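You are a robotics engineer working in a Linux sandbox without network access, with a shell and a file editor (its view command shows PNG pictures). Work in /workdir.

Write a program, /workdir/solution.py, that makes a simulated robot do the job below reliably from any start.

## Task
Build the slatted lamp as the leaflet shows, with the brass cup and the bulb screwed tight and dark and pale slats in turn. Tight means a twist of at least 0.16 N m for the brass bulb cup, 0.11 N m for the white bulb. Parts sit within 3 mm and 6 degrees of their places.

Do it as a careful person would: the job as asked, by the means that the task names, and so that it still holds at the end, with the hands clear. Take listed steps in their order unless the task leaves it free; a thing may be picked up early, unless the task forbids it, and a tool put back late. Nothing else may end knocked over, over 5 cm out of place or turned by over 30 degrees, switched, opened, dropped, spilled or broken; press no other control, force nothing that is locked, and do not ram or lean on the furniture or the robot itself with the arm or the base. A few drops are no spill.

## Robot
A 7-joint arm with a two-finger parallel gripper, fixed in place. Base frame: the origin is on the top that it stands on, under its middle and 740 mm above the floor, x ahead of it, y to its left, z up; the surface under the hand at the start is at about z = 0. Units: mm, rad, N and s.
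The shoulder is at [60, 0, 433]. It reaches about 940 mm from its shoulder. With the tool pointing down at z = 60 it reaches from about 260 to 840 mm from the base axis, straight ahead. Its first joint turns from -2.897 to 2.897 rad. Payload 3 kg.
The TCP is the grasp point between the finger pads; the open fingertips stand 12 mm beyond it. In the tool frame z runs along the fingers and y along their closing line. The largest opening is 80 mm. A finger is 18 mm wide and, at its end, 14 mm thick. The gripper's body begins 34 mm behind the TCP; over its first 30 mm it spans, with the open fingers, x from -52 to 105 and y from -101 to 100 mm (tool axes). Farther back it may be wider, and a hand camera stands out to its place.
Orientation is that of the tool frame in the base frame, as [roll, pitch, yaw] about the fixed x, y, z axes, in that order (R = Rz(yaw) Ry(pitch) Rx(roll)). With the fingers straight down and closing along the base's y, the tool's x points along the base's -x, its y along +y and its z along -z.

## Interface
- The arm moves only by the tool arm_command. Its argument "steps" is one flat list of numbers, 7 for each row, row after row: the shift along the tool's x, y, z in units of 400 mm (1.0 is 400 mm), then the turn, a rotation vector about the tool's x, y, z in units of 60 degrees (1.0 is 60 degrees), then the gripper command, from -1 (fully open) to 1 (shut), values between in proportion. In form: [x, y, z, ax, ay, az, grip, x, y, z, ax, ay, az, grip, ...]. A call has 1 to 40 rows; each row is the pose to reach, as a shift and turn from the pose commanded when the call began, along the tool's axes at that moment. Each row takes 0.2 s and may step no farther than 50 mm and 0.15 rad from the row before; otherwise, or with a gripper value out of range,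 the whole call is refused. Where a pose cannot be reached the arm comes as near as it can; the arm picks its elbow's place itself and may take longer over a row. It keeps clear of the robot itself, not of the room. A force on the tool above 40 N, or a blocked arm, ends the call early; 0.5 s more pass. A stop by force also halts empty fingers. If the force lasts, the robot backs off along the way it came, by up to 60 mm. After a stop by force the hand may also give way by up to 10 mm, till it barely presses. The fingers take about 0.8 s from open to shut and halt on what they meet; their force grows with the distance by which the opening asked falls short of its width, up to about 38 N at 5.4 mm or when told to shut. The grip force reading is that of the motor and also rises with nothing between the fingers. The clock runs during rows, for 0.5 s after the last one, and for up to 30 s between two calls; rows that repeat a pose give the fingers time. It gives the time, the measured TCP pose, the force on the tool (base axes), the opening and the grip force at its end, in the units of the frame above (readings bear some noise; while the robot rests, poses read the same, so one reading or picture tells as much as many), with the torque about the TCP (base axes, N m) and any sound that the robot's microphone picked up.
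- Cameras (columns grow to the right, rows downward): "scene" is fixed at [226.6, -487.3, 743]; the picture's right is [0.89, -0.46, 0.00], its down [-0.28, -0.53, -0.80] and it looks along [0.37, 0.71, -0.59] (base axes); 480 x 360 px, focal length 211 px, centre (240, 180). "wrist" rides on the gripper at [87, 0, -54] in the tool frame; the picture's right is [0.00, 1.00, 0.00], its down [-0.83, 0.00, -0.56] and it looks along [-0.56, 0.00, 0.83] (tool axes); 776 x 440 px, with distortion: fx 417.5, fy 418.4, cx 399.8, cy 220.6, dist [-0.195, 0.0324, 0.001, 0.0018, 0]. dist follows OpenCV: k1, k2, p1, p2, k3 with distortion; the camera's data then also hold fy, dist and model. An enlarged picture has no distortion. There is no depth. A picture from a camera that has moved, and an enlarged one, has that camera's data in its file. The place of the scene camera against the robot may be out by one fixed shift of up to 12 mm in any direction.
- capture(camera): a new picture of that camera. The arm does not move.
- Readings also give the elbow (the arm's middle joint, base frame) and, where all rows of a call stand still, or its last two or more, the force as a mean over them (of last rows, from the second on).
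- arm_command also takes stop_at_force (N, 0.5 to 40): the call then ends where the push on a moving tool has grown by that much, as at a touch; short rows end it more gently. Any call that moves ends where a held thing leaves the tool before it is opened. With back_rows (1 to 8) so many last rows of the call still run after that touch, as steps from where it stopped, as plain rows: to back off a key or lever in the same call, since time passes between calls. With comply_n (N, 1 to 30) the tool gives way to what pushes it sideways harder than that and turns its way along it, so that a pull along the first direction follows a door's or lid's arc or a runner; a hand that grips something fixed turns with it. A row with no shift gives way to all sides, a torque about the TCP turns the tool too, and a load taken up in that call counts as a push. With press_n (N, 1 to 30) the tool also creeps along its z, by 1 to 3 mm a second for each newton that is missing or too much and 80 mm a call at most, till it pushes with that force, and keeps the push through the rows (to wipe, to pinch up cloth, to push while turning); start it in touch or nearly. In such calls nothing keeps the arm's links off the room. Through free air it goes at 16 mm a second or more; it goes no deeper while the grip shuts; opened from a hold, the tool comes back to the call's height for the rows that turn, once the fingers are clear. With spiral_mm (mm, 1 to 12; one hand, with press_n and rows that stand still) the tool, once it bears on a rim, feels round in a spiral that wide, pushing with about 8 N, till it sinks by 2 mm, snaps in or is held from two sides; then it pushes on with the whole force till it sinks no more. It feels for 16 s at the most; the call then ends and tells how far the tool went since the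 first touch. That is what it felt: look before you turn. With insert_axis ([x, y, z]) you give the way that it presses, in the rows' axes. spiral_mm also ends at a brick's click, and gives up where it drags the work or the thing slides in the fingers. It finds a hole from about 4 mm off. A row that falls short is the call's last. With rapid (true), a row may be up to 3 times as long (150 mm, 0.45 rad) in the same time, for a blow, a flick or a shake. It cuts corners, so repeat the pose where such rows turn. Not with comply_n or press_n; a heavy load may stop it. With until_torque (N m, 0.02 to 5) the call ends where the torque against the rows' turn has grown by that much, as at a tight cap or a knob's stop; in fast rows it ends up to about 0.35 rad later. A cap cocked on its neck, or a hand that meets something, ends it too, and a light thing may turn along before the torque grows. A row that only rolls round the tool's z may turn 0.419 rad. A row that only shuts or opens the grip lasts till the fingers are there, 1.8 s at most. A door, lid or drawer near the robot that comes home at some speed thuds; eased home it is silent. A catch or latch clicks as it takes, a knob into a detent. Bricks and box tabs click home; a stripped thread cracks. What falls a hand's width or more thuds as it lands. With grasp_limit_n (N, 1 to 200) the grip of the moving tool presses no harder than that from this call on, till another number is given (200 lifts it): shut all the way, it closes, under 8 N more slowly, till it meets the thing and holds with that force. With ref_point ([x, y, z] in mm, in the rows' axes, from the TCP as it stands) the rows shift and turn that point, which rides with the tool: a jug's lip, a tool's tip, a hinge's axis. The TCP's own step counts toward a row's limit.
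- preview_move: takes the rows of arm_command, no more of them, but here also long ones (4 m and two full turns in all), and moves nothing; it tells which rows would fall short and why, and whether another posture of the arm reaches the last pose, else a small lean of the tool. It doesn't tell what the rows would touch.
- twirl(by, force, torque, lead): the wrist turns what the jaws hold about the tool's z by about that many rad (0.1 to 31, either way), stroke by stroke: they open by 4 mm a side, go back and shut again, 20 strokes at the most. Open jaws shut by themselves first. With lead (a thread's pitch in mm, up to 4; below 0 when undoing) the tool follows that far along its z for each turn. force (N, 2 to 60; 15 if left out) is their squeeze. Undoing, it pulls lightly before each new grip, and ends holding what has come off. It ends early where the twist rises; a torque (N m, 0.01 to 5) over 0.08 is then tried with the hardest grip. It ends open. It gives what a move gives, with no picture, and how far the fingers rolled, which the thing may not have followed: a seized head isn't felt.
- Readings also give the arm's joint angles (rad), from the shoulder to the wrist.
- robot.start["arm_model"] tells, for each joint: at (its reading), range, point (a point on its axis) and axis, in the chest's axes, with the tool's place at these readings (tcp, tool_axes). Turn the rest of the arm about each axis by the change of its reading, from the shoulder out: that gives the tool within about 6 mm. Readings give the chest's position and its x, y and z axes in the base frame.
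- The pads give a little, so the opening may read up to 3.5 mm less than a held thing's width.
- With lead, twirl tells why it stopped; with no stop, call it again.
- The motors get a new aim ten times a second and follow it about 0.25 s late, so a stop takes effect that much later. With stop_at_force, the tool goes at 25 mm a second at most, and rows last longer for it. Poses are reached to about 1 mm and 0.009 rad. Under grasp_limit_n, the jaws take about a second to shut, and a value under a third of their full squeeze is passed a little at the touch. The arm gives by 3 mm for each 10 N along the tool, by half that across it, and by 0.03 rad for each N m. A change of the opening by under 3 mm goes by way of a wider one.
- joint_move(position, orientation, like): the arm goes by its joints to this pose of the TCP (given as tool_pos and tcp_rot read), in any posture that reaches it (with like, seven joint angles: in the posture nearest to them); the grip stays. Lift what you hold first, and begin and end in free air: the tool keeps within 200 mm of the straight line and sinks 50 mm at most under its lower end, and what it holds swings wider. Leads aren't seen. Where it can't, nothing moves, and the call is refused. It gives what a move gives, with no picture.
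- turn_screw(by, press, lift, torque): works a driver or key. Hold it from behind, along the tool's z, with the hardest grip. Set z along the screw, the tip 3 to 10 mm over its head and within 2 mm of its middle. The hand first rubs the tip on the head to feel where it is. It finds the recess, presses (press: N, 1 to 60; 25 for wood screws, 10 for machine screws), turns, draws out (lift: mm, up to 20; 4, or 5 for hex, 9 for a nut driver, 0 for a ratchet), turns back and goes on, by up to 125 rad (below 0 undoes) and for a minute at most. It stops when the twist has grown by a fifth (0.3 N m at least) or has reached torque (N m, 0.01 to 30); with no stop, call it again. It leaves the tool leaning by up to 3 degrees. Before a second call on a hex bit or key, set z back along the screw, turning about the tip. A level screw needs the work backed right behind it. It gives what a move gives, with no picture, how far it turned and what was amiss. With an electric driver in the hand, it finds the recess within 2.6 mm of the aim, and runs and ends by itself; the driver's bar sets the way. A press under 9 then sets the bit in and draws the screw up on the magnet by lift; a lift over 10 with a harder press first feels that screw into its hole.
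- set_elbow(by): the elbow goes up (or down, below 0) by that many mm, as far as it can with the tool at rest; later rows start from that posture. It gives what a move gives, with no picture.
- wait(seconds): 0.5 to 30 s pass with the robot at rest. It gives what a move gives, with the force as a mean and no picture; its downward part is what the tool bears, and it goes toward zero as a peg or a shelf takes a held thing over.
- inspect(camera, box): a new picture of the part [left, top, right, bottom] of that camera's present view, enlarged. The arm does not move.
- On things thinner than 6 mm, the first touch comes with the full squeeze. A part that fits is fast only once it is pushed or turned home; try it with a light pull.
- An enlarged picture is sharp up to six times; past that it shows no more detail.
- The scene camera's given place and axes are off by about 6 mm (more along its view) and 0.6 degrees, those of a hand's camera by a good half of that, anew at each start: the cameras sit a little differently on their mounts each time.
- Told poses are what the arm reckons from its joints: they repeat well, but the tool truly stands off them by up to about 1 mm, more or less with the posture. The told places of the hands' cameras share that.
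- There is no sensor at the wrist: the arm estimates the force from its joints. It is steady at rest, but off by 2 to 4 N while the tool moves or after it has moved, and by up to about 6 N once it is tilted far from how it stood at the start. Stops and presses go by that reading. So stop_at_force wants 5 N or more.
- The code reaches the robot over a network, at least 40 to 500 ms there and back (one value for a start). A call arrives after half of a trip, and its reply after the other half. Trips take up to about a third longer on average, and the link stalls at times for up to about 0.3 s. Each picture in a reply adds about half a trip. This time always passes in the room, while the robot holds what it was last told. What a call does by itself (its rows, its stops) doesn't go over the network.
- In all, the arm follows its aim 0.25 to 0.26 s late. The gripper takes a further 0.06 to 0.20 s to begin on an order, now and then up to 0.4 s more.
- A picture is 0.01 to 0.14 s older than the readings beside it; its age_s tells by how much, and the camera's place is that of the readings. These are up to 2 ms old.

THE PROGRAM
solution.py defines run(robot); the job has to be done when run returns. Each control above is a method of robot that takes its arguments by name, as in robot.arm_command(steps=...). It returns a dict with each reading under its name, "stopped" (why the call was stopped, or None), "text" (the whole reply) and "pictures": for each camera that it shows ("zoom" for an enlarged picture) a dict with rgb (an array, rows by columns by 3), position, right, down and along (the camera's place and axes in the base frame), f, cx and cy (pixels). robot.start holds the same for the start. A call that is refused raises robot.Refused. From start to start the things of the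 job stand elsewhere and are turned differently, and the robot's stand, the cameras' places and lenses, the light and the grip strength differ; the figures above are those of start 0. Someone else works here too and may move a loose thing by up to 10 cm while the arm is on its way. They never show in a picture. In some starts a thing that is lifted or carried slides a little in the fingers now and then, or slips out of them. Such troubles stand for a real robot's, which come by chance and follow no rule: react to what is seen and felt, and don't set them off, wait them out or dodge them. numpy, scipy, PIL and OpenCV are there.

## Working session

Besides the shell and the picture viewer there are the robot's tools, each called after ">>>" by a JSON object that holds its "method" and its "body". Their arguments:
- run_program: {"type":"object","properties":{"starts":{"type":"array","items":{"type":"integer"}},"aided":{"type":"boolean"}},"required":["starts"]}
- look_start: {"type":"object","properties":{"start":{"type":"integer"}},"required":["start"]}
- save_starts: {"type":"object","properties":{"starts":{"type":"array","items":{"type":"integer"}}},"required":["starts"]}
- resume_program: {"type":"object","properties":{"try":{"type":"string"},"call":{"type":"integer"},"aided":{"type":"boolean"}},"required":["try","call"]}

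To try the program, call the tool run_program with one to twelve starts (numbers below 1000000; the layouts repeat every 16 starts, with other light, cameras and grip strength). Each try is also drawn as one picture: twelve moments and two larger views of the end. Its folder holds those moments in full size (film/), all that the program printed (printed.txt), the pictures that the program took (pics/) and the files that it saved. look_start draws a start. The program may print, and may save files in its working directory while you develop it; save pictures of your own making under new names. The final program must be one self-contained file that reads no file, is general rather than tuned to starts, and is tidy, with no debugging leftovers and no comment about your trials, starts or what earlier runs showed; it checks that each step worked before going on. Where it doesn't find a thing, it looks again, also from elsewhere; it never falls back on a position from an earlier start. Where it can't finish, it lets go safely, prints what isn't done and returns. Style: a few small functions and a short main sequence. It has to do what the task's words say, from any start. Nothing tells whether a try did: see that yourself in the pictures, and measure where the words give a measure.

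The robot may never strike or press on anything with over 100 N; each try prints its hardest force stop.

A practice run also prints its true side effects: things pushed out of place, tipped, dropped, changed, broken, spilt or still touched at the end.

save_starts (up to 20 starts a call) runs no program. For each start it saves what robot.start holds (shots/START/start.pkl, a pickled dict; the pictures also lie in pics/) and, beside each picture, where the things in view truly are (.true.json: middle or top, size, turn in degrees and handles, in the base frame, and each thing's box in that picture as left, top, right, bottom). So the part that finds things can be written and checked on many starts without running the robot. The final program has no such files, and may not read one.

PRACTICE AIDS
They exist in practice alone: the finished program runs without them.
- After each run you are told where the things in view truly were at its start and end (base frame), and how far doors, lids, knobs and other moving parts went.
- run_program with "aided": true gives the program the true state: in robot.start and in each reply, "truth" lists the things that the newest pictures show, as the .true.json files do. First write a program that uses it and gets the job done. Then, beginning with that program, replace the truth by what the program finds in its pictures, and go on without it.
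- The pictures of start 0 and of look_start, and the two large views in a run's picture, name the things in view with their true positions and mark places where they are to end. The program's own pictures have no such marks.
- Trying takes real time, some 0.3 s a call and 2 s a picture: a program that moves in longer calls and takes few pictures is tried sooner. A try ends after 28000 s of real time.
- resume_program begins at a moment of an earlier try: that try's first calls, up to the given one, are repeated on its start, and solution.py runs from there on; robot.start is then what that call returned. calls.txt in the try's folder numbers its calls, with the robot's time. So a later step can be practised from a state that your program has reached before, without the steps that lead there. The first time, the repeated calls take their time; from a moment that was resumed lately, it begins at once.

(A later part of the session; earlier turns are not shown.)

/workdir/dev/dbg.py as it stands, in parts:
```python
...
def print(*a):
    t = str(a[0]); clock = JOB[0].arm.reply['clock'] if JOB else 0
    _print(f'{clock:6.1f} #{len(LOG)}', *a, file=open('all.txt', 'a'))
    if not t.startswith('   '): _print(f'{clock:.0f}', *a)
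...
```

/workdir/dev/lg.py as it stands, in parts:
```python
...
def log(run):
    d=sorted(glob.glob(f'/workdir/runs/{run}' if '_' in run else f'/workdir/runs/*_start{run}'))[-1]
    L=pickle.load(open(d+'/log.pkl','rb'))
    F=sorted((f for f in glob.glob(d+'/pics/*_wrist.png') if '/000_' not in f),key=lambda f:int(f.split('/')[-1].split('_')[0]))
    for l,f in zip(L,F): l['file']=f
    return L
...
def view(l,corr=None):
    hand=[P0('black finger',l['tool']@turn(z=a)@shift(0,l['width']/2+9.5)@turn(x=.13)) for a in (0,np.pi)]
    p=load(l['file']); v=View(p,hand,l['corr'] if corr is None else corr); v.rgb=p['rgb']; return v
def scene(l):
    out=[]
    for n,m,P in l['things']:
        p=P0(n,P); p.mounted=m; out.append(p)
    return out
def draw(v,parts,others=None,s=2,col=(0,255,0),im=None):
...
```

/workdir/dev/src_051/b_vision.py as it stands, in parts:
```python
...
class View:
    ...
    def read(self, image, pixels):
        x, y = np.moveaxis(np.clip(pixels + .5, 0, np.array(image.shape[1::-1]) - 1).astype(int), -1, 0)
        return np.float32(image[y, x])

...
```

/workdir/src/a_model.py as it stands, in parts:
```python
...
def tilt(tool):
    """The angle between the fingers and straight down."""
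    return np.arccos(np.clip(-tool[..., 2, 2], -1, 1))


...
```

>>> {"method": "run_program", "body": {"starts": [287,289,295,296,297,298,299,300]}}

```text
start 287: the program ran to its end; ended at 416 s after 227 calls; force stops 0; side effects: sl bead2 on the floor; picture: runs/052_start287/film.png
truly, at the start (base frame, mm): weighted lamp foot middle [420.0, -254.0, 94.0], turned 12.0 degrees; walnut cone middle [562.0, -291.0, 14.0], turned -106.0 degrees; maple ball middle [345.0, -61.0, 20.0], turned -20.0 degrees; red disc middle [826.0, -324.0, 8.0], turned 36.0 degrees; cherry spool middle [563.0, -394.0, 16.0], turned 54.0 degrees; slotted hub middle [848.0, -183.0, 12.0], turned 25.0 degrees; walnut slat middle [310.0, -255.0, 62.0], turned 180.0 degrees; maple slat middle [190.0, -255.0, 62.0], turned 180.0 degrees; walnut slat middle [250.0, -325.0, 62.0], turned 180.0 degrees; maple slat middle [250.0, -255.0, 62.0], turned 180.0 degrees; walnut slat middle [130.0, -255.0, 62.0], turned 180.0 degrees; maple slat middle [310.0, -325.0, 62.0], turned 180.0 degrees; walnut slat middle [190.0, -325.0, 62.0], turned 180.0 degrees; maple slat middle [130.0, -325.0, 62.0], turned 180.0 degrees; brass bulb cup middle [663.0, -209.0, 24.0], turned 62.0 degrees; white bulb middle [613.0, -28.0, 40.0], turned 99.0 degrees
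truly, at the end (base frame, mm): weighted lamp foot middle [420.0, -254.0, 94.0], turned 12.0 degrees; walnut cone middle [420.0, -254.0, 48.0], turned -120.0 degrees; red disc middle [826.0, -324.0, 8.0], turned 36.0 degrees; cherry spool middle [563.0, -394.0, 16.0], turned 54.0 degrees; slotted hub middle [848.0, -183.0, 12.0], turned 25.0 degrees; walnut slat middle [310.0, -255.0, 62.0], turned 180.0 degrees; maple slat middle [190.0, -255.0, 62.0], turned 180.0 degrees; walnut slat middle [250.0, -325.0, 62.0], turned 180.0 degrees; maple slat middle [250.0, -255.0, 62.0], turned 180.0 degrees; walnut slat middle [130.0, -255.0, 62.0], turned 180.0 degrees; maple slat middle [310.0, -325.0, 62.0], turned 180.0 degrees; walnut slat middle [190.0, -325.0, 62.0], turned 180.0 degrees; maple slat middle [130.0, -325.0, 62.0], turned 180.0 degrees; brass bulb cup middle [663.0, -209.0, 24.0], turned 62.0 degrees; white bulb middle [613.0, -28.0, 40.0], turned 99.0 degrees
181 DROP maple ball 11 13 [418.3, -253.5, 241.0]
184 the maple ball has left the fingers
410 the maple ball is nowhere to be seen
416 Not in place: maple ball, red disc, cherry spool, birch hub, brass cup, white bulb, walnut slat, walnut slat, walnut slat, walnut slat, maple slat, maple slat, maple slat, maple slat

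start 289: the program ran to its end; ended at 764 s after 352 calls; force stops 0; side effects: none; picture: runs/052_start289/film.png
truly, at the start (base frame, mm): weighted lamp foot middle [47.0, 460.0, 94.0], turned -130.0 degrees; walnut cone middle [351.0, 304.0, 14.0], turned 2.0 degrees; maple ball middle [350.0, 525.0, 20.0], turned 139.0 degrees; red disc middle [86.0, 612.0, 8.0], turned 41.0 degrees; cherry spool middle [199.0, 798.0, 16.0], turned -10.0 degrees; slotted hub middle [80.0, 790.0, 12.0], turned 64.0 degrees; walnut slat middle [205.0, 310.0, 62.0], turned -90.0 degrees; maple slat middle [205.0, 190.0, 62.0], turned -90.0 degrees; walnut slat middle [275.0, 250.0, 62.0], turned -90.0 degrees; maple slat middle [205.0, 250.0, 62.0], turned -90.0 degrees; walnut slat middle [205.0, 130.0, 62.0], turned -90.0 degrees; maple slat middle [275.0, 310.0, 62.0], turned -90.0 degrees; walnut slat middle [275.0, 190.0, 62.0], turned -90.0 degrees; maple slat middle [275.0, 130.0, 62.0], turned -90.0 degrees; brass bulb cup middle [231.0, 514.0, 24.0], turned -48.0 degrees; white bulb middle [193.0, 444.0, 40.0], turned -16.0 degrees
truly, at the end (base frame, mm): weighted lamp foot middle [47.0, 460.0, 94.0], turned -130.0 degrees; walnut cone middle [47.0, 460.0, 48.0], turned -48.0 degrees; maple ball middle [47.0, 460.0, 81.0], turned 164.0 degrees; red disc middle [47.0, 460.0, 109.0], turned 49.0 degrees; cherry spool middle [199.0, 798.0, 16.0], turned -10.0 degrees; slotted hub middle [80.0, 790.0, 12.0], turned 64.0 degrees; walnut slat middle [205.0, 309.0, 62.0], turned -90.0 degrees; maple slat middle [205.0, 190.0, 62.0], turned -90.0 degrees; walnut slat middle [275.0, 250.0, 62.0], turned -90.0 degrees; maple slat middle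 [205.0, 250.0, 62.0], turned -90.0 degrees; walnut slat middle [205.0, 130.0, 62.0], turned -90.0 degrees; maple slat middle [275.0, 310.0, 62.0], turned -90.0 degrees; walnut slat middle [275.0, 190.0, 62.0], turned -90.0 degrees; maple slat middle [275.0, 130.0, 62.0], turned -90.0 degrees; brass bulb cup middle [231.0, 514.0, 24.0], turned -48.0 degrees; white bulb middle [193.0, 444.0, 40.0], turned -16.0 degrees
131 DROP walnut cone 12 15 [46.9, 460.8, 228.8]
135 the walnut cone has left the fingers
185 rough walnut cone False reach 482 tilt 9 w 0.0 34.5 q [ 1.2 -0.   0.   2.5 -0.   0.5 -3. ]
185 rough walnut cone False reach 482 tilt 9 w 0.0 34.5 q [ 1.2 -0.   0.   2.5 -0.   0.5 -3. ]
217 rough walnut cone False reach 482 tilt 8 w 69.8 0.0 q [ 1.2 -0.   0.   2.5 -0.   0.5 -3. ]
246 rake walnut cone [194.5 374.   13.5] [140.  -0.  -0.] 7 [-38.   0. -10.] 0 [139.7  -0.4  -2. ]
248 slid walnut slat [0.65] [ 0.4  0.9 -2.1] [ 0.3  0.  -0. ]
401 unwind True [0.974, -0.604, 0.023, 2.599, 0.016, 1.15, -0.012]
445 rough walnut cone True reach 358 tilt 33 w 55.0 44.7 q [ 1.1  0.8 -0.5  2.4  1.2  0.9 -3.2]
546 unwind True [0.049, -0.604, -0.002, 2.601, 0.0, 1.147, 0.003]
762 harness end
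764 Not in place: cherry spool, birch hub, brass cup, white bulb, walnut slat, walnut slat, walnut slat, walnut slat, maple slat, maple slat, maple slat, maple slat

start 295: the program ran to its end; ended at 353 s after 188 calls; force stops 0; side effects: none; picture: runs/052_start295/film.png
truly, at the start (base frame, mm): weighted lamp foot middle [498.0, -275.0, 94.0], turned -175.0 degrees; walnut cone middle [304.0, -444.0, 14.0], turned 136.0 degrees; maple ball middle [522.0, -500.0, 20.0], turned -45.0 degrees; red disc middle [522.0, -147.0, 8.0], turned -54.0 degrees; cherry spool middle [356.0, -228.0, 16.0], turned 19.0 degrees; slotted hub middle [757.0, -180.0, 12.0], turned 138.0 degrees; walnut slat middle [310.0, -305.0, 62.0], turned 180.0 degrees; maple slat middle [190.0, -305.0, 62.0], turned 180.0 degrees; walnut slat middle [250.0, -375.0, 62.0], turned 180.0 degrees; maple slat middle [250.0, -305.0, 62.0], turned 180.0 degrees; walnut slat middle [130.0, -305.0, 62.0], turned 180.0 degrees; maple slat middle [310.0, -375.0, 62.0], turned 180.0 degrees; walnut slat middle [190.0, -375.0, 62.0], turned 180.0 degrees; maple slat middle [130.0, -375.0, 62.0], turned 180.0 degrees; brass bulb cup middle [331.0, -98.0, 24.0], turned 32.0 degrees; white bulb middle [612.0, -147.0, 40.0], turned -33.0 degrees
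truly, at the end (base frame, mm): weighted lamp foot middle [498.0, -275.0, 94.0], turned -175.0 degrees; walnut cone middle [498.0, -275.0, 48.0], turned 146.0 degrees; maple ball middle [498.0, -276.0, 81.0], turned -32.0 degrees; red disc middle [498.0, -275.0, 109.0], turned 133.0 degrees; cherry spool middle [356.0, -228.0, 16.0], turned 19.0 degrees; slotted hub middle [757.0, -180.0, 12.0], turned 138.0 degrees; walnut slat middle [310.0, -305.0, 62.0], turned 180.0 degrees; maple slat middle [190.0, -305.0, 62.0], turned 180.0 degrees; walnut slat middle [250.0, -375.0, 62.0], turned 180.0 degrees; maple slat middle [250.0, -305.0, 62.0], turned 180.0 degrees; walnut slat middle [130.0, -305.0, 62.0], turned 180.0 degrees; maple slat middle [310.0, -375.0, 62.0], turned 180.0 degrees; walnut slat middle [190.0, -375.0, 62.0], turned 180.0 degrees; maple slat middle [130.0, -375.0, 62.0], turned 180.0 degrees; brass bulb cup middle [331.0, -98.0, 24.0], turned 32.0 degrees; white bulb middle [612.0, -147.0, 40.0], turned -33.0 degrees
112 the walnut cone is not where it was
163 DROP walnut cone 12 14 [500.6, -276.6, 228.4]
166 the walnut cone has left the fingers
275 DROP red disc 8 10 [499.5, -274.8, 237.5]
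278 the red disc has left the fingers
351 harness end
353 Not in place: cherry spool, birch hub, brass cup, white bulb, walnut slat, walnut slat, walnut slat, walnut slat, maple slat, maple slat, maple slat, maple slat

start 296: the program ran to its end; ended at 455 s after 230 calls; force stops 1, the hardest at 40 N; side effects: none; picture: runs/052_start296/film.png
truly, at the start (base frame, mm): weighted lamp foot middle [353.0, -85.0, 94.0], turned 34.0 degrees; walnut cone middle [674.0, 43.0, 14.0], turned 164.0 degrees; maple ball middle [545.0, -238.0, 20.0], turned -108.0 degrees; red disc middle [711.0, -176.0, 8.0], turned 34.0 degrees; cherry spool middle [763.0, -285.0, 16.0], turned -39.0 degrees; slotted hub middle [852.0, -23.0, 12.0], turned -80.0 degrees; walnut slat middle [360.0, -205.0, 62.0], turned 180.0 degrees; maple slat middle [240.0, -205.0, 62.0], turned 180.0 degrees; walnut slat middle [300.0, -275.0, 62.0], turned 180.0 degrees; maple slat middle [300.0, -205.0, 62.0], turned 180.0 degrees; walnut slat middle [180.0, -205.0, 62.0], turned 180.0 degrees; maple slat middle [360.0, -275.0, 62.0], turned 180.0 degrees; walnut slat middle [240.0, -275.0, 62.0], turned 180.0 degrees; maple slat middle [180.0, -275.0, 62.0], turned 180.0 degrees; brass bulb cup middle [835.0, -200.0, 24.0], turned 133.0 degrees; white bulb middle [531.0, -120.0, 40.0], turned 101.0 degrees
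truly, at the end (base frame, mm): weighted lamp foot middle [353.0, -85.0, 94.0], turned 34.0 degrees; walnut cone middle [674.0, 43.0, 14.0], turned 164.0 degrees; maple ball middle [545.0, -238.0, 20.0], turned -108.0 degrees; red disc middle [647.0, -59.0, 8.0], turned 30.0 degrees; cherry spool middle [817.0, -286.0, 16.0], turned -54.0 degrees; slotted hub middle [852.0, -23.0, 12.0], turned -80.0 degrees; walnut slat middle [360.0, -205.0, 62.0], turned 180.0 degrees; maple slat middle [240.0, -205.0, 62.0], turned 180.0 degrees; walnut slat middle [299.0, -275.0, 62.0], turned -180.0 degrees; maple slat middle [300.0, -205.0, 62.0], turned 180.0 degrees; walnut slat middle [180.0, -205.0, 62.0], turned 180.0 degrees; maple slat middle [360.0, -275.0, 62.0], turned 180.0 degrees; walnut slat middle [412.0, -398.0, 4.0], turned 72.0 degrees; maple slat middle [180.0, -275.0, 62.0], turned 180.0 degrees; brass bulb cup middle [835.0, -200.0, 24.0], turned 133.0 degrees; white bulb middle [531.0, -120.0, 40.0], turned 101.0 degrees
143 rake cherry spool [ 763.2 -283.3   15.9] [140.  -0.  -0.] 3 [-30.   0. -12.] 0 [59.5  0.3 -0.4]
145 slid walnut slat [0.65] [-1.9 -0.3  1.2] [-0.5 -0.   0. ]
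191 RAKED cherry spool True [54.6 -0.3 -0. ] 0
234 rake red disc [ 710.9 -175.     7.8] [-70.  121.2  -0. ] 7 [ 17. -30.  -4.] 0 [-70.1 121.8  -1.9]
236 slid walnut slat [0.64] [-0.9 -0.8  1.3] [-0.6  1.1  0. ]
281 RAKED red disc True [-63.4 117.8  -0. ] 0
305 lay True
333 unwind True [-0.97, -0.602, -0.012, 2.597, -0.007, 1.15, 0.007]
403 rake walnut slat [ 293.3 -423.4    4.4] [135.2  36.2  -0. ] 7 [-66. -18.  -0.] 0 [135.3  36.2  -2.2]
405 slid walnut slat [0.64] [-0.5  0.5  0.1] [-0. -0.  0.]
444 RAKED walnut slat True [119.6  26.   -0.1] 90
444 harness end
455 Not in place: walnut cone, maple ball, red disc, cherry spool, birch hub, brass cup, white bulb, walnut slat, walnut slat, walnut slat, walnut slat, maple slat, maple slat, maple slat, maple slat

start 297: the program ran to its end; ended at 194 s after 108 calls; force stops 0; side effects: none; picture: runs/052_start297/film.png
truly, at the start (base frame, mm): weighted lamp foot middle [492.0, 471.0, 94.0], turned 176.0 degrees; walnut cone middle [388.0, 65.0, 14.0], turned -121.0 degrees; maple ball middle [119.0, 287.0, 20.0], turned -67.0 degrees; red disc middle [497.0, 124.0, 8.0], turned 175.0 degrees; cherry spool middle [158.0, 66.0, 16.0], turned 3.0 degrees; slotted hub middle [-7.0, 283.0, 12.0], turned 108.0 degrees; walnut slat middle [540.0, 305.0, 62.0], turned 0.0 degrees; maple slat middle [660.0, 305.0, 62.0], turned 0.0 degrees; walnut slat middle [600.0, 375.0, 62.0], turned 0.0 degrees; maple slat middle [600.0, 305.0, 62.0], turned 0.0 degrees; walnut slat middle [720.0, 305.0, 62.0], turned 0.0 degrees; maple slat middle [540.0, 375.0, 62.0], turned 0.0 degrees; walnut slat middle [660.0, 375.0, 62.0], turned 0.0 degrees; maple slat middle [720.0, 375.0, 62.0], turned 0.0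 degrees; brass bulb cup middle [346.0, 191.0, 24.0], turned 23.0 degrees; white bulb middle [376.0, 318.0, 40.0], turned 29.0 degrees
truly, at the end (base frame, mm): weighted lamp foot middle [492.0, 471.0, 94.0], turned 176.0 degrees; walnut cone middle [388.0, 65.0, 14.0], turned -121.0 degrees; maple ball middle [119.0, 287.0, 20.0], turned -67.0 degrees; red disc middle [497.0, 124.0, 8.0], turned 175.0 degrees; cherry spool middle [158.0, 66.0, 16.0], turned 3.0 degrees; slotted hub middle [-7.0, 283.0, 12.0], turned 108.0 degrees; walnut slat middle [540.0, 305.0, 62.0], turned 0.0 degrees; maple slat middle [660.0, 305.0, 62.0], turned 0.0 degrees; walnut slat middle [600.0, 375.0, 62.0], turned 0.0 degrees; maple slat middle [600.0, 305.0, 62.0], turned 0.0 degrees; walnut slat middle [720.0, 305.0, 62.0], turned 0.0 degrees; maple slat middle [540.0, 375.0, 62.0], turned 0.0 degrees; walnut slat middle [660.0, 375.0, 62.0], turned 0.0 degrees; maple slat middle [720.0, 375.0, 62.0], turned 0.0 degrees; brass bulb cup middle [311.0, 320.0, 24.0], turned 15.0 degrees; white bulb middle [376.0, 318.0, 40.0], turned 29.0 degrees
129 rake brass cup [346.9 192.4  23.4] [-36.2 135.2  -0. ] 7 [  6. -24. -19.] 0 [-36.4 135.8  -1.7]
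130 slid walnut slat [0.64] [-0.7 -0.5  0.9] [ 0.  -0.1  0. ]
179 RAKED brass cup True [-35.  128.9   0. ] 0
179 RAKED cherry spool False [0. 0. 0.] 0
192 MISHAP the walnut slat is not where it was
193 harness end
194 Not in place: walnut cone, maple ball, red disc, cherry spool, birch hub, brass cup, white bulb, walnut slat, walnut slat, walnut slat, walnut slat, maple slat, maple slat, maple slat, maple slat

start 298: the program ran to its end; ended at 356 s after 196 calls; force stops 0; side effects: none; picture: runs/052_start298/film.png
truly, at the start (base frame, mm): weighted lamp foot middle [45.0, 369.0, 94.0], turned 129.0 degrees; walnut cone middle [117.0, 696.0, 14.0], turned 125.0 degrees; maple ball middle [325.0, 422.0, 20.0], turned -148.0 degrees; red disc middle [223.0, 405.0, 8.0], turned 174.0 degrees; cherry spool middle [187.0, 475.0, 16.0], turned 50.0 degrees; slotted hub middle [156.0, 818.0, 12.0], turned -172.0 degrees; walnut slat middle [205.0, 260.0, 62.0], turned -90.0 degrees; maple slat middle [205.0, 140.0, 62.0], turned -90.0 degrees; walnut slat middle [275.0, 200.0, 62.0], turned -90.0 degrees; maple slat middle [205.0, 200.0, 62.0], turned -90.0 degrees; walnut slat middle [205.0, 80.0, 62.0], turned -90.0 degrees; maple slat middle [275.0, 260.0, 62.0], turned -90.0 degrees; walnut slat middle [275.0, 140.0, 62.0], turned -90.0 degrees; maple slat middle [275.0, 80.0, 62.0], turned -90.0 degrees; brass bulb cup middle [400.0, 412.0, 24.0], turned -99.0 degrees; white bulb middle [69.0, 550.0, 40.0], turned -116.0 degrees
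truly, at the end (base frame, mm): weighted lamp foot middle [45.0, 369.0, 94.0], turned 129.0 degrees; walnut cone middle [2.0, 632.0, 14.0], turned 120.0 degrees; maple ball middle [325.0, 422.0, 20.0], turned -148.0 degrees; red disc middle [223.0, 405.0, 8.0], turned 174.0 degrees; cherry spool middle [187.0, 475.0, 16.0], turned 50.0 degrees; slotted hub middle [156.0, 818.0, 12.0], turned -172.0 degrees; walnut slat middle [205.0, 260.0, 62.0], turned -90.0 degrees; maple slat middle [205.0, 140.0, 62.0], turned -90.0 degrees; walnut slat middle [275.0, 200.0, 62.0], turned -90.0 degrees; maple slat middle [205.0, 200.0, 62.0], turned -90.0 degrees; walnut slat middle [275.0, 140.0, 62.0], turned -90.0 degrees; maple slat middle [275.0, 260.0, 62.0], turned -90.0 degrees; walnut slat middle [426.0, 41.0, 4.0], turned -180.0 degrees; maple slat middle [275.0, 80.0, 62.0], turned -90.0 degrees; brass bulb cup middle [400.0, 412.0, 24.0], turned -99.0 degrees; white bulb middle [69.0, 550.0, 40.0], turned -116.0 degrees
138 rake walnut cone [116.8 695.   13.4] [-121.2  -70.    -0. ] 7 [33. 19. -9.] 0 [-121.   -70.    -2.2]
139 slid walnut slat [0.64] [-0.3  0.4  0.6] [-0.1 -0.1  0. ]
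181 RAKED walnut cone True [-116.2  -62.5   -0. ] 0
212 MISHAP the birch hub is not where it was
246 lay True
268 unwind True [0.539, -0.604, 0.012, 2.601, 0.002, 1.147, 0.0]
337 rake walnut slat [425.7 171.9   4.1] [  -0. -140.   -0.] 7 [ 0. 68. -0.] 0 [  -0.5 -139.5   -1.4]
338 slid walnut slat [0.15] [-1.4  0.4 -0.5] [-0. -0. -0.]
338 MISHAP the walnut slat has turned in the fingers
354 harness end
356 Not in place: walnut cone, maple ball, red disc, cherry spool, birch hub, brass cup, white bulb, walnut slat, walnut slat, walnut slat, walnut slat, maple slat, maple slat, maple slat, maple slat

start 299: the program ran to its end; ended at 413 s after 246 calls; force stops 0; side effects: none; picture: runs/052_start299/film.png
truly, at the start (base frame, mm): weighted lamp foot middle [499.0, 216.0, 94.0], turned -125.0 degrees; walnut cone middle [681.0, 64.0, 14.0], turned 20.0 degrees; maple ball middle [577.0, 398.0, 20.0], turned 4.0 degrees; red disc middle [355.0, 105.0, 8.0], turned -133.0 degrees; cherry spool middle [560.0, 37.0, 16.0], turned -17.0 degrees; slotted hub middle [739.0, 254.0, 12.0], turned -131.0 degrees; walnut slat middle [435.0, -67.0, 62.0], turned -135.0 degrees; maple slat middle [350.0, -152.0, 62.0], turned -135.0 degrees; walnut slat middle [442.0, -159.0, 62.0], turned -135.0 degrees; maple slat middle [392.0, -110.0, 62.0], turned -135.0 degrees; walnut slat middle [308.0, -194.0, 62.0], turned -135.0 degrees; maple slat middle [484.0, -117.0, 62.0], turned -135.0 degrees; walnut slat middle [400.0, -201.0, 62.0], turned -135.0 degrees; maple slat middle [357.0, -244.0, 62.0], turned -135.0 degrees; brass bulb cup middle [838.0, 198.0, 24.0], turned -112.0 degrees; white bulb middle [668.0, -64.0, 40.0], turned 165.0 degrees
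truly, at the end (base frame, mm): weighted lamp foot middle [500.0, 124.0, 94.0], turned -126.0 degrees; walnut cone middle [614.0, 178.0, 14.0], turned 30.0 degrees; maple ball middle [577.0, 398.0, 20.0], turned 4.0 degrees; red disc middle [355.0, 105.0, 8.0], turned -133.0 degrees; cherry spool middle [244.0, -54.0, 16.0], turned 86.0 degrees; slotted hub middle [739.0, 254.0, 12.0], turned -131.0 degrees; walnut slat middle [404.0, 443.0, 15.0], turned -75.0 degrees; maple slat middle [350.0, -152.0, 62.0], turned -135.0 degrees; walnut slat middle [442.0, -159.0, 62.0], turned -135.0 degrees; maple slat middle [392.0, -110.0, 62.0], turned -135.0 degrees; maple slat middle [484.0, -117.0, 62.0], turned -135.0 degrees; walnut slat middle [400.0, -201.0, 62.0], turned -135.0 degrees; maple slat middle [357.0, -244.0, 62.0], turned -135.0 degrees; brass bulb cup middle [838.0, 198.0, 24.0], turned -112.0 degrees; white bulb middle [668.0, -64.0, 40.0], turned 165.0 degrees
130 rake walnut cone [680.2  64.1  13.5] [-70.  121.2  -0. ] 7 [ 19. -33. -10.] 0 [-69.6 121.2  -2.3]
132 slid walnut slat [0.65] [ 1.6 -0.  -1.3] [ 0.5 -0.8 -0. ]
176 the oak foot is not where it was
176 RAKED walnut cone True [-67.1 113.5  -0. ] 0
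205 rake cherry spool [559.3  36.9  16. ] [-121.2   70.    -0. ] 7 [ 26. -15. -12.] 0 [-51.1  28.3   3.4]
206 slid walnut slat [0.5] [-4.9  0.5 -0.5] [-2.4  1.4 -0.1]
231 nudge (2, 0) 10.0 [0.4, -1.0, 1.2]
238 nudge (-2, 0) 10.4 [-1.9, -0.1, 1.0]
246 nudge (0, 1.5) 10.1 [2.2, 0.5, -0.6]
254 nudge (0, -1.5) 10.0 [-0.7, -0.8, 0.3]
259 nudge (4, 0) 9.6 [-1.1, -0.7, 0.2]
266 nudge (-4, 0) 10.3 [-1.0, -3.8, 0.0]
330 RAKED cherry spool True [-315.8  -91.2    0. ] 0
357 lay True
409 MISHAP the walnut slat is not where it was
411 harness end
413 Not in place: walnut cone, maple ball, red disc, cherry spool, birch hub, brass cup, white bulb, walnut slat, walnut slat, walnut slat, walnut slat, maple slat, maple slat, maple slat, maple slat

start 300: the program ran to its end; ended at 263 s after 140 calls; force stops 0; side effects: none; picture: runs/052_start300/film.png
truly, at the start (base frame, mm): weighted lamp foot middle [571.0, 189.0, 94.0], turned 0.0 degrees; walnut cone middle [367.0, 141.0, 14.0], turned -125.0 degrees; maple ball middle [439.0, 255.0, 20.0], turned -156.0 degrees; red disc middle [526.0, 334.0, 8.0], turned -1.0 degrees; cherry spool middle [301.0, 338.0, 16.0], turned 97.0 degrees; slotted hub middle [234.0, 84.0, 12.0], turned -64.0 degrees; walnut slat middle [690.0, 255.0, 62.0], turned 0.0 degrees; maple slat middle [810.0, 255.0, 62.0], turned 0.0 degrees; walnut slat middle [750.0, 325.0, 62.0], turned 0.0 degrees; maple slat middle [750.0, 255.0, 62.0], turned 0.0 degrees; walnut slat middle [870.0, 255.0, 62.0], turned 0.0 degrees; maple slat middle [690.0, 325.0, 62.0], turned 0.0 degrees; walnut slat middle [810.0, 325.0, 62.0], turned 0.0 degrees; maple slat middle [870.0, 325.0, 62.0], turned 0.0 degrees; brass bulb cup middle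 [632.0, 65.0, 24.0], turned 83.0 degrees; white bulb middle [426.0, 359.0, 40.0], turned -109.0 degrees
truly, at the end (base frame, mm): weighted lamp foot middle [571.0, 189.0, 94.0], turned 0.0 degrees; walnut cone middle [367.0, 141.0, 14.0], turned -125.0 degrees; maple ball middle [439.0, 255.0, 20.0], turned -156.0 degrees; red disc middle [526.0, 467.0, 8.0], turned 0.0 degrees; cherry spool middle [301.0, 338.0, 16.0], turned 97.0 degrees; slotted hub middle [328.0, -9.0, 12.0], turned -62.0 degrees; walnut slat middle [690.0, 255.0, 62.0], turned 0.0 degrees; maple slat middle [810.0, 255.0, 62.0], turned 0.0 degrees; walnut slat middle [750.0, 325.0, 62.0], turned 0.0 degrees; maple slat middle [750.0, 255.0, 62.0], turned 0.0 degrees; walnut slat middle [869.0, 255.0, 62.0], turned 0.0 degrees; maple slat middle [690.0, 325.0, 62.0], turned 0.0 degrees; walnut slat middle [810.0, 325.0, 62.0], turned 0.0 degrees; maple slat middle [870.0, 325.0, 62.0], turned 0.0 degrees; brass bulb cup middle [632.0, 65.0, 24.0], turned 83.0 degrees; white bulb middle [426.0, 359.0, 40.0], turned -109.0 degrees
129 rake birch hub [233.7  83.9   7.6] [ 99. -99.  -0.] 7 [-49.  49.  -4.] 0 [ 99.8 -98.8  -2.2]
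130 slid walnut slat [0.44] [ 1.3 -0.3 -0.1] [ 0.1 -0.1  0. ]
171 RAKED birch hub True [ 94.5 -92.9   0. ] 0
210 rake red disc [526.2 334.4   7.9] [  0. 140.  -0.] 7 [  0. -35.  -4.] 0 [ -0.1 140.2  -2.3]
212 slid walnut slat [0.32] [ 0.1  0.4 -0.4] [ 0.  -0.1 -0. ]
247 RAKED red disc True [ -0.8 133.   -0. ] 0
260 MISHAP the walnut slat is not where it was
262 harness end
263 Not in place: walnut cone, maple ball, red disc, cherry spool, birch hub, brass cup, white bulb, walnut slat, walnut slat, walnut slat, walnut slat, maple slat, maple slat, maple slat, maple slat
```

```bash
cd /workdir; grep -v "aim\|lamp\|base\| hand\|locate" runs/052_start296/all.txt | cut -c1-200 | tail -32; tail -8 runs/052_start297/all.txt | cut -c1-200;  tail -8 runs/052_start300/all.txt | cut -c1-200; awk '$1>=246 && $1<=620' runs/052_start289/all.txt | grep -v "aim\|lamp\|base\| hand" | cut -c1-170
```

```text
 102.8 #13    calib [3.9 1.2 7.4] [ 31.8 -22.8  -0.6] (64, np.float64(1.240743827029045))
 122.5 #14    look walnut slat 0.98 [ 0.9  0.1 -0. ]
 128.0 #14    pick walnut slat True reach 366 tilt 0 w 7.6 24.7 q [-0.5  0.4 -0.2  2.7  0.8  0.1 -1.5]
 136.4 #16    look cherry spool 0.9 [ 1.   1.2 -0.1]
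 143.2 #16 rake cherry spool [ 763.2 -283.3   15.9] [140.  -0.  -0.] 3 [-30.   0. -12.] 0 [59.5  0.3 -0.4]
 145.0 #18 slid walnut slat [0.65] [-1.9 -0.3  1.2] [-0.5 -0.   0. ]
 163.7 #22    stop stopped in row 13: touch; the commanded pose now lies on the row's lin None False [301.7, -275.1, 110.9] tilt 1 [0.1, 0.0, 0.1] 
 163.7 #22    lower (0, 0) 1.2 [0.1, 0.0, 0.1]
 190.7 #26 RAKED cherry spool True [54.6 -0.3 -0. ] 0
 207.3 #27    look walnut slat 0.97 [ 0.9 -0.  -0. ]
 212.9 #27    pick walnut slat True reach 366 tilt 0 w 7.6 25.3 q [-0.5  0.4 -0.2  2.7  0.8  0.1 -1.4]
 222.4 #29    look red disc 0.92 [ 1.2  1.3 -0.2]
 234.0 #29 rake red disc [ 710.9 -175.     7.8] [-70.  121.2  -0. ] 7 [ 17. -30.  -4.] 0 [-70.1 121.8  -1.9]
 235.9 #31 slid walnut slat [0.64] [-0.9 -0.8  1.3] [-0.6  1.1  0. ]
 248.6 #33    stop stopped in row 13: touch; the commanded pose now lies on the row's lin None False [299.7, -274.3, 111.7] tilt 1 [0.5, -2.6, -0.1] 
 248.6 #33    lower (0, 0) 1.4 [0.5, -2.6, -0.1]
 281.3 #37 RAKED red disc True [-63.4 117.8  -0. ] 0
 298.8 #38    look walnut slat 1.0 [ 0.1 -0.7  1.5]
 304.1 #38    pick walnut slat True reach 329 tilt 64 w 29.4 25.2 q [ 0.9 -1.1 -2.2  2.1 -0.4  1.4 -2.4]
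 305.4 #38 lay True
 317.2 #38    stop stopped in row 2: the force on the tool passed its limit at 40 N (the  None False [343.2, -424.4, 15.9] tilt 26 [-0.6, 1.4, -0.1] 
 332.9 #38 unwind True [-0.97, -0.602, -0.012, 2.597, -0.007, 1.15, 0.007]
 380.2 #43    look walnut slat 0.98 [ 0.5 -0.  -0. ]
 385.7 #43    pick walnut slat True reach 364 tilt 0 w 7.6 25.0 q [-0.8  0.4 -0.   2.8  0.2  0.  -1. ]
 391.9 #45    look walnut slat 0.95 [ 0.8 -0.5  0.1]
 403.4 #45 rake walnut slat [ 293.3 -423.4    4.4] [135.2  36.2  -0. ] 7 [-66. -18.  -0.] 0 [135.3  36.2  -2.2]
 405.2 #47 slid walnut slat [0.64] [-0.5  0.5  0.1] [-0. -0.  0.]
 419.9 #50    stop stopped in row 14: touch; the commanded pose now lies on the row's lin None False [300.4, -274.9, 110.5] tilt 0 [-0.8, -0.4, -0.4] 
 419.9 #50    lower (0, 0) 0.1 [-0.8, -0.4, -0.4]
 444.2 #54 RAKED walnut slat True [119.6  26.   -0.1] 90
 444.2 #54 harness end
 454.6 #54 Not in place: walnut cone, maple ball, red disc, cherry spool, birch hub, brass cup, white bulb, walnut slat, walnut slat, walnut slat, walnut slat, maple slat, maple slat, maple slat, mapl
 178.9 #24    locate brass cup 0.453 (array([312. , 322. ,  -0.6]), 1)
 178.9 #24    locate brass cup 0.453 (array([312. , 321.9,  -0.6]), 1)
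 178.9 #24 RAKED brass cup True [-35.  128.9   0. ] 0
 178.9 #24 RAKED cherry spool False [0. 0. 0.] 0
 191.6 #25    look walnut slat 0 [0. 0. 0.]
 191.6 #25 MISHAP the walnut slat is not where it was
 192.8 #25 harness end
 194.3 #25 Not in place: walnut cone, maple ball, red disc, cherry spool, birch hub, brass cup, white bulb, walnut slat, walnut slat, walnut slat, walnut slat, maple slat, maple slat, maple slat, mapl
 246.7 #36    locate red disc 0.461 (array([525.7, 466.5,   0. ]), 0)
 246.7 #36    locate red disc 0.462 (array([525.8, 466.5,  -0. ]), 1)
 246.7 #36    locate red disc 0.461 (array([525.7, 466.5,  15.9]), 179)
 246.7 #36 RAKED red disc True [ -0.8 133.   -0. ] 0
 259.6 #37    look walnut slat 0 [0. 0. 0.]
 259.6 #37 MISHAP the walnut slat is not where it was
 261.6 #37 harness end
 263.4 #37 Not in place: walnut cone, maple ball, red disc, cherry spool, birch hub, brass cup, white bulb, walnut slat, walnut slat, walnut slat, walnut slat, maple slat, maple slat, maple slat, mapl
 246.2 #25 rake walnut cone [194.5 374.   13.5] [140.  -0.  -0.] 7 [-38.   0. -10.] 0 [139.7  -0.4  -2. ]
 247.5 #27 slid walnut slat [0.65] [ 0.4  0.9 -2.1] [ 0.3  0.  -0. ]
 255.4 #29    stop stopped in row 14: touch; the commanded pose now lies on the row's lin None False [205.5, 310.2, 110.7] tilt 1 [0.5, 1.2, 1.0] 
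 255.4 #29    lower (0, 0) -2.1 [0.5, 1.2, 1.0]
 279.8 #33    locate walnut cone 0.027 (array([327.5, 375.5,   0. ]), 0)
 279.8 #33    locate walnut cone 0.471 (array([327. , 375.7,  26.7]), 179)
 279.8 #33    locate walnut cone 0.476 (array([327. , 375.7,  26.7]), 179)
 279.8 #33    pick walnut cone False reach 384 tilt 14 w 16.6 0.1 q [ 0.8 -0.1  0.6  2.8 -0.5  0.4  1.8]
 279.8 #33    pick walnut cone False reach 384 tilt 14 w 16.6 0.1 q [ 0.8 -0.1  0.6  2.8 -0.5  0.4  1.8]
 309.8 #34    look walnut cone 0.95 [-0.1  0.  -0.1]
 315.1 #34    pick walnut cone True reach 460 tilt 56 w 54.7 44.7 q [ 0.6  1.1  0.3  1.6 -0.1  1.5  0.3]
 359.7 #38    locate walnut cone 0.026 (array([329.2, 235.8,   0. ]), 0)
 359.7 #38    locate walnut cone 0.269 (array([328.8, 235.8,  26.5]), 178)
 359.7 #38    locate walnut cone 0.298 (array([329. , 235.8,  26.5]), 179)
 385.8 #42    locate walnut cone 0.025 (array([329.8, 237. ,   0. ]), 0)
 385.8 #42    locate walnut cone 0.3 (array([328.8, 236.2,  26.1]), 179)
 385.8 #42    locate walnut cone 0.299 (array([328.8, 236.2,  26.1]), 179)
 401.0 #42 unwind True [0.974, -0.604, 0.023, 2.599, 0.016, 1.15, -0.012]
 401.0 #42    pick walnut cone False reach 360 tilt 0 w 63.6 0.2 q [ 1.  -0.6  0.   2.6  0.   1.1 -0. ]
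 401.0 #42    pick walnut cone False reach 360 tilt 0 w 63.6 0.2 q [ 1.  -0.6  0.   2.6  0.   1.1 -0. ]
 401.0 #42    pick walnut cone False reach 360 tilt 0 w 63.6 0.2 q [ 1.  -0.6  0.   2.6  0.   1.1 -0. ]
 440.0 #43    look walnut cone 0.84 [ 0.1 -0.1  0.1]
 445.1 #43 rough walnut cone True reach 358 tilt 33 w 55.0 44.7 q [ 1.1  0.8 -0.5  2.4  1.2  0.9 -3.2]
 483.8 #47    locate walnut cone 0.039 (array([422.7, -37. ,   0. ]), 0)
 483.8 #47    locate walnut cone 0.433 (array([422.6, -36.8,  26.9]), 180)
 483.8 #47    locate walnut cone 0.431 (array([422.7, -36.7,  26.9]), 180)
 483.8 #47    pick walnut cone False reach 312 tilt 14 w 63.8 0.1 q [ 0.2 -0.5 -1.1  3.  -0.5  0.6 -1.4]
 483.8 #47    pick walnut cone False reach 312 tilt 14 w 63.8 0.1 q [ 0.2 -0.5 -1.1  3.  -0.5  0.6 -1.4]
 518.9 #48    look walnut cone 0.97 [ 0.9  0.3 -0.2]
 524.2 #48    pick walnut cone True reach 365 tilt 56 w 54.7 45.2 q [ 0.1  0.9 -0.5  2.4  1.7  1.3 -0. ]
 545.7 #48 unwind True [0.049, -0.604, -0.002, 2.601, 0.0, 1.147, 0.003]
 563.8 #52    locate walnut cone 0.035 (array([364.1,  90.4,   0. ]), 0)
 563.8 #52    locate walnut cone 0.383 (array([362.4,  88.1,  26.6]), 179)
 563.8 #52    locate walnut cone 0.391 (array([362.2,  88.1,  26.6]), 179)
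 588.0 #56    locate walnut cone 0.033 (array([362.2,  88.1,   0. ]), 0)
 588.0 #56    locate walnut cone 0.387 (array([362.3,  87.9,  26.5]), 179)
 588.0 #56    locate walnut cone 0.384 (array([362.3,  87.9,  26.6]), 179)
 588.0 #56    pick walnut cone False reach 318 tilt 14 w 63.8 0.0 q [ 0.4 -0.4 -1.   2.9 -0.1  0.6 -1.9]
 588.0 #56    pick walnut cone False reach 318 tilt 14 w 63.8 0.0 q [ 0.4 -0.4 -1.   2.9 -0.1  0.6 -1.9]
```

```bash
cd /workdir; python3 - <<'E'
exec(open('dev/lg.py').read())
ims=[]
for r in ('052_start297','052_start300'):
    L=log(r); l=L[-1]; S=scene(l); print(len(L), l['by'], l['tool'][:3,3], np.degrees(tilt(l['tool'])))
    ims.append(draw(view(l),S[8:17],S,s=1))
cv2.imwrite('dev/a.png',np.hstack(ims))
E
```

```text
25 ['pick', 'pick', 'grasp', 'look_at'] [600.5 376.2 157.8] 56.20799300887224
37 ['pick', 'pick', 'grasp', 'look_at'] [750.  323.5 158. ] 55.92211175493844
```

View /workdir/dev/a.png

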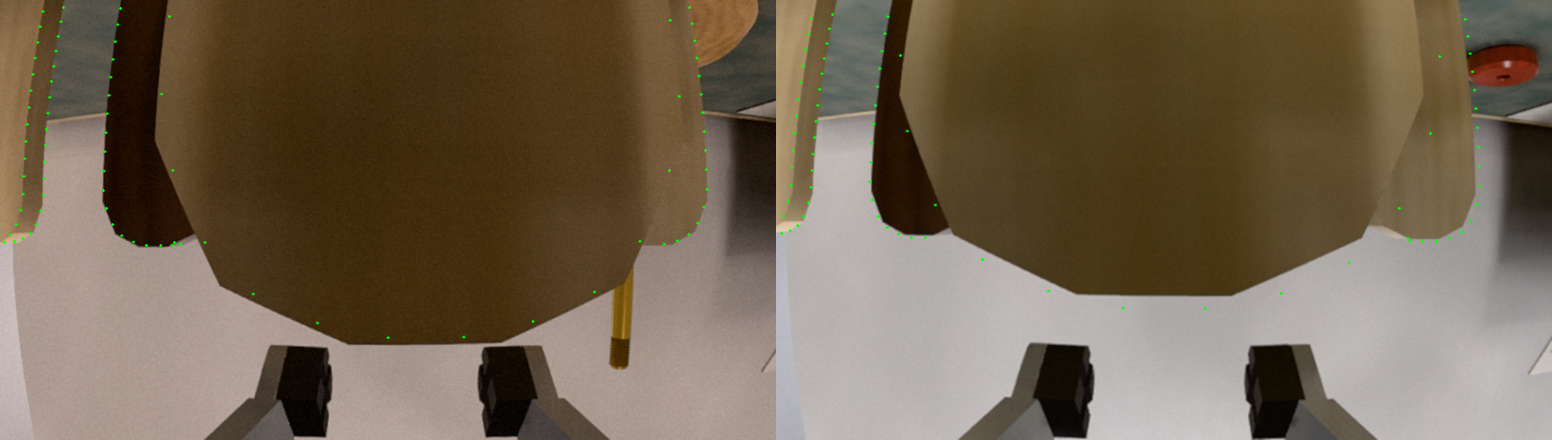

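```bash
cd /workdir; for d in runs/045* runs/05[01]*; do grep -H -B2 -A1 "passed its limit" $d/all.txt | cut -c6-190; done
```

```text
045_start261/all.txt- 835.4 #79    base 0.85 [0. 0. 0.]
045_start261/all.txt- 835.4 #79    hand maple slat [0.45, 0.14, 0.08, 0.21, 0.14, 0.11] [-0.3  0.8 -0.7] [-0.  0. -0.]
045_start261/all.txt: 838.5 #79 stop stopped in row 4: the force on the tool passed its limit at 40 N (the  None False [467.7, -234.8, 286.4] tilt 1 [-1.5, -0.3, -0.4] [-0.265, 0.009, -
045_start261/all.txt- 841.0 #80    lamp 0.88 [-0.3  0.1]
045_start270/all.txt- 276.6 #43    seat brass cup 0.9 [ 0.  -0.   3.3]
045_start270/all.txt- 346.8 #43    twirl None 17.977 None [437.6, -128.2, 204.6]
045_start270/all.txt: 365.7 #43    twirl the force on the tool passed its limit at 40 N (the readings are from after the stop); the commanded pose is now the measured one 1.117 None [43
045_start270/all.txt- 377.1 #43    twirl the twist at the wrist rose to the torque asked for 0.017 None [436.5, -127.8, 203.5]
051_start286/all.txt-1341.7 #130    look maple slat 0.93 [ 0.3 -0.7 -0.5]
051_start286/all.txt-1347.0 #130 rough maple slat True reach 422 tilt 2 w 29.0 34.1 q [-1.2  0.7  0.   2.5 -0.2 -0.1  0.4]
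051_start286/all.txt:1358.1 #130    stop stopped in row 2: the force on the tool passed its limit at 40 N (the  None False [243.3, -494.0, 13.1] tilt 10 [-1.4, 0.1, -0.7] 
051_start286/all.txt-1382.3 #134    locate maple slat 0 False
051_start290/all.txt- 883.5 #85    look walnut slat 0.92 [ 0.7 -0.2 -0.1]
051_start290/all.txt- 888.9 #85 rough walnut slat True reach 321 tilt 2 w 29.3 28.0 q [-0.5  0.7 -0.2  2.7 -0.4 -0.4 -1.5]
051_start290/all.txt: 897.9 #85    stop stopped in row 2: the force on the tool passed its limit at 40 N (the  None False [463.6, -438.6, 13.9] tilt 7 [-2.7, -1.8, 4.9] 
051_start290/all.txt- 918.0 #89    locate walnut slat 0 False
```

```bash
cd /workdir; wc -l src/*.py; grep -n "look_in_hand\|def lay\|def rake" src/*.py; cat dev/build.sh
```

```text
  283 src/a_model.py
  336 src/b_vision.py
  179 src/c_arm.py
  302 src/d_bench.py
  498 src/e_job.py
 1598 total
src/d_bench.py:247:    def look_in_hand(self, view, *ways):
src/e_job.py:251:        self.look_in_hand(view, *ways)
src/e_job.py:284:                    self.look_in_hand(self.view(), STEADY, SWUNG)
src/e_job.py:303:    def lay(self, places):
src/e_job.py:376:    def rake(self, part):
src/e_job.py:384:        self.look_in_hand(self.view(), STEADY, *SLID)
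src/e_job.py:393:        self.look_in_hand(self.view(), SWUNG)
cd /workdir; F="src/a_model.py src/b_vision.py src/c_arm.py src/d_bench.py src/e_job.py"
if [ "$1" = final ]; then cat $F | sed -E 's/^( *).*# DEV:(.*)$/\1\2/; /# DEV$/d' > solution.py; else cat $F dev/dbg.py "$@" > solution.py; fi
python3 -m py_compile solution.py && wc -l solution.py; rm -rf __pycache__
```

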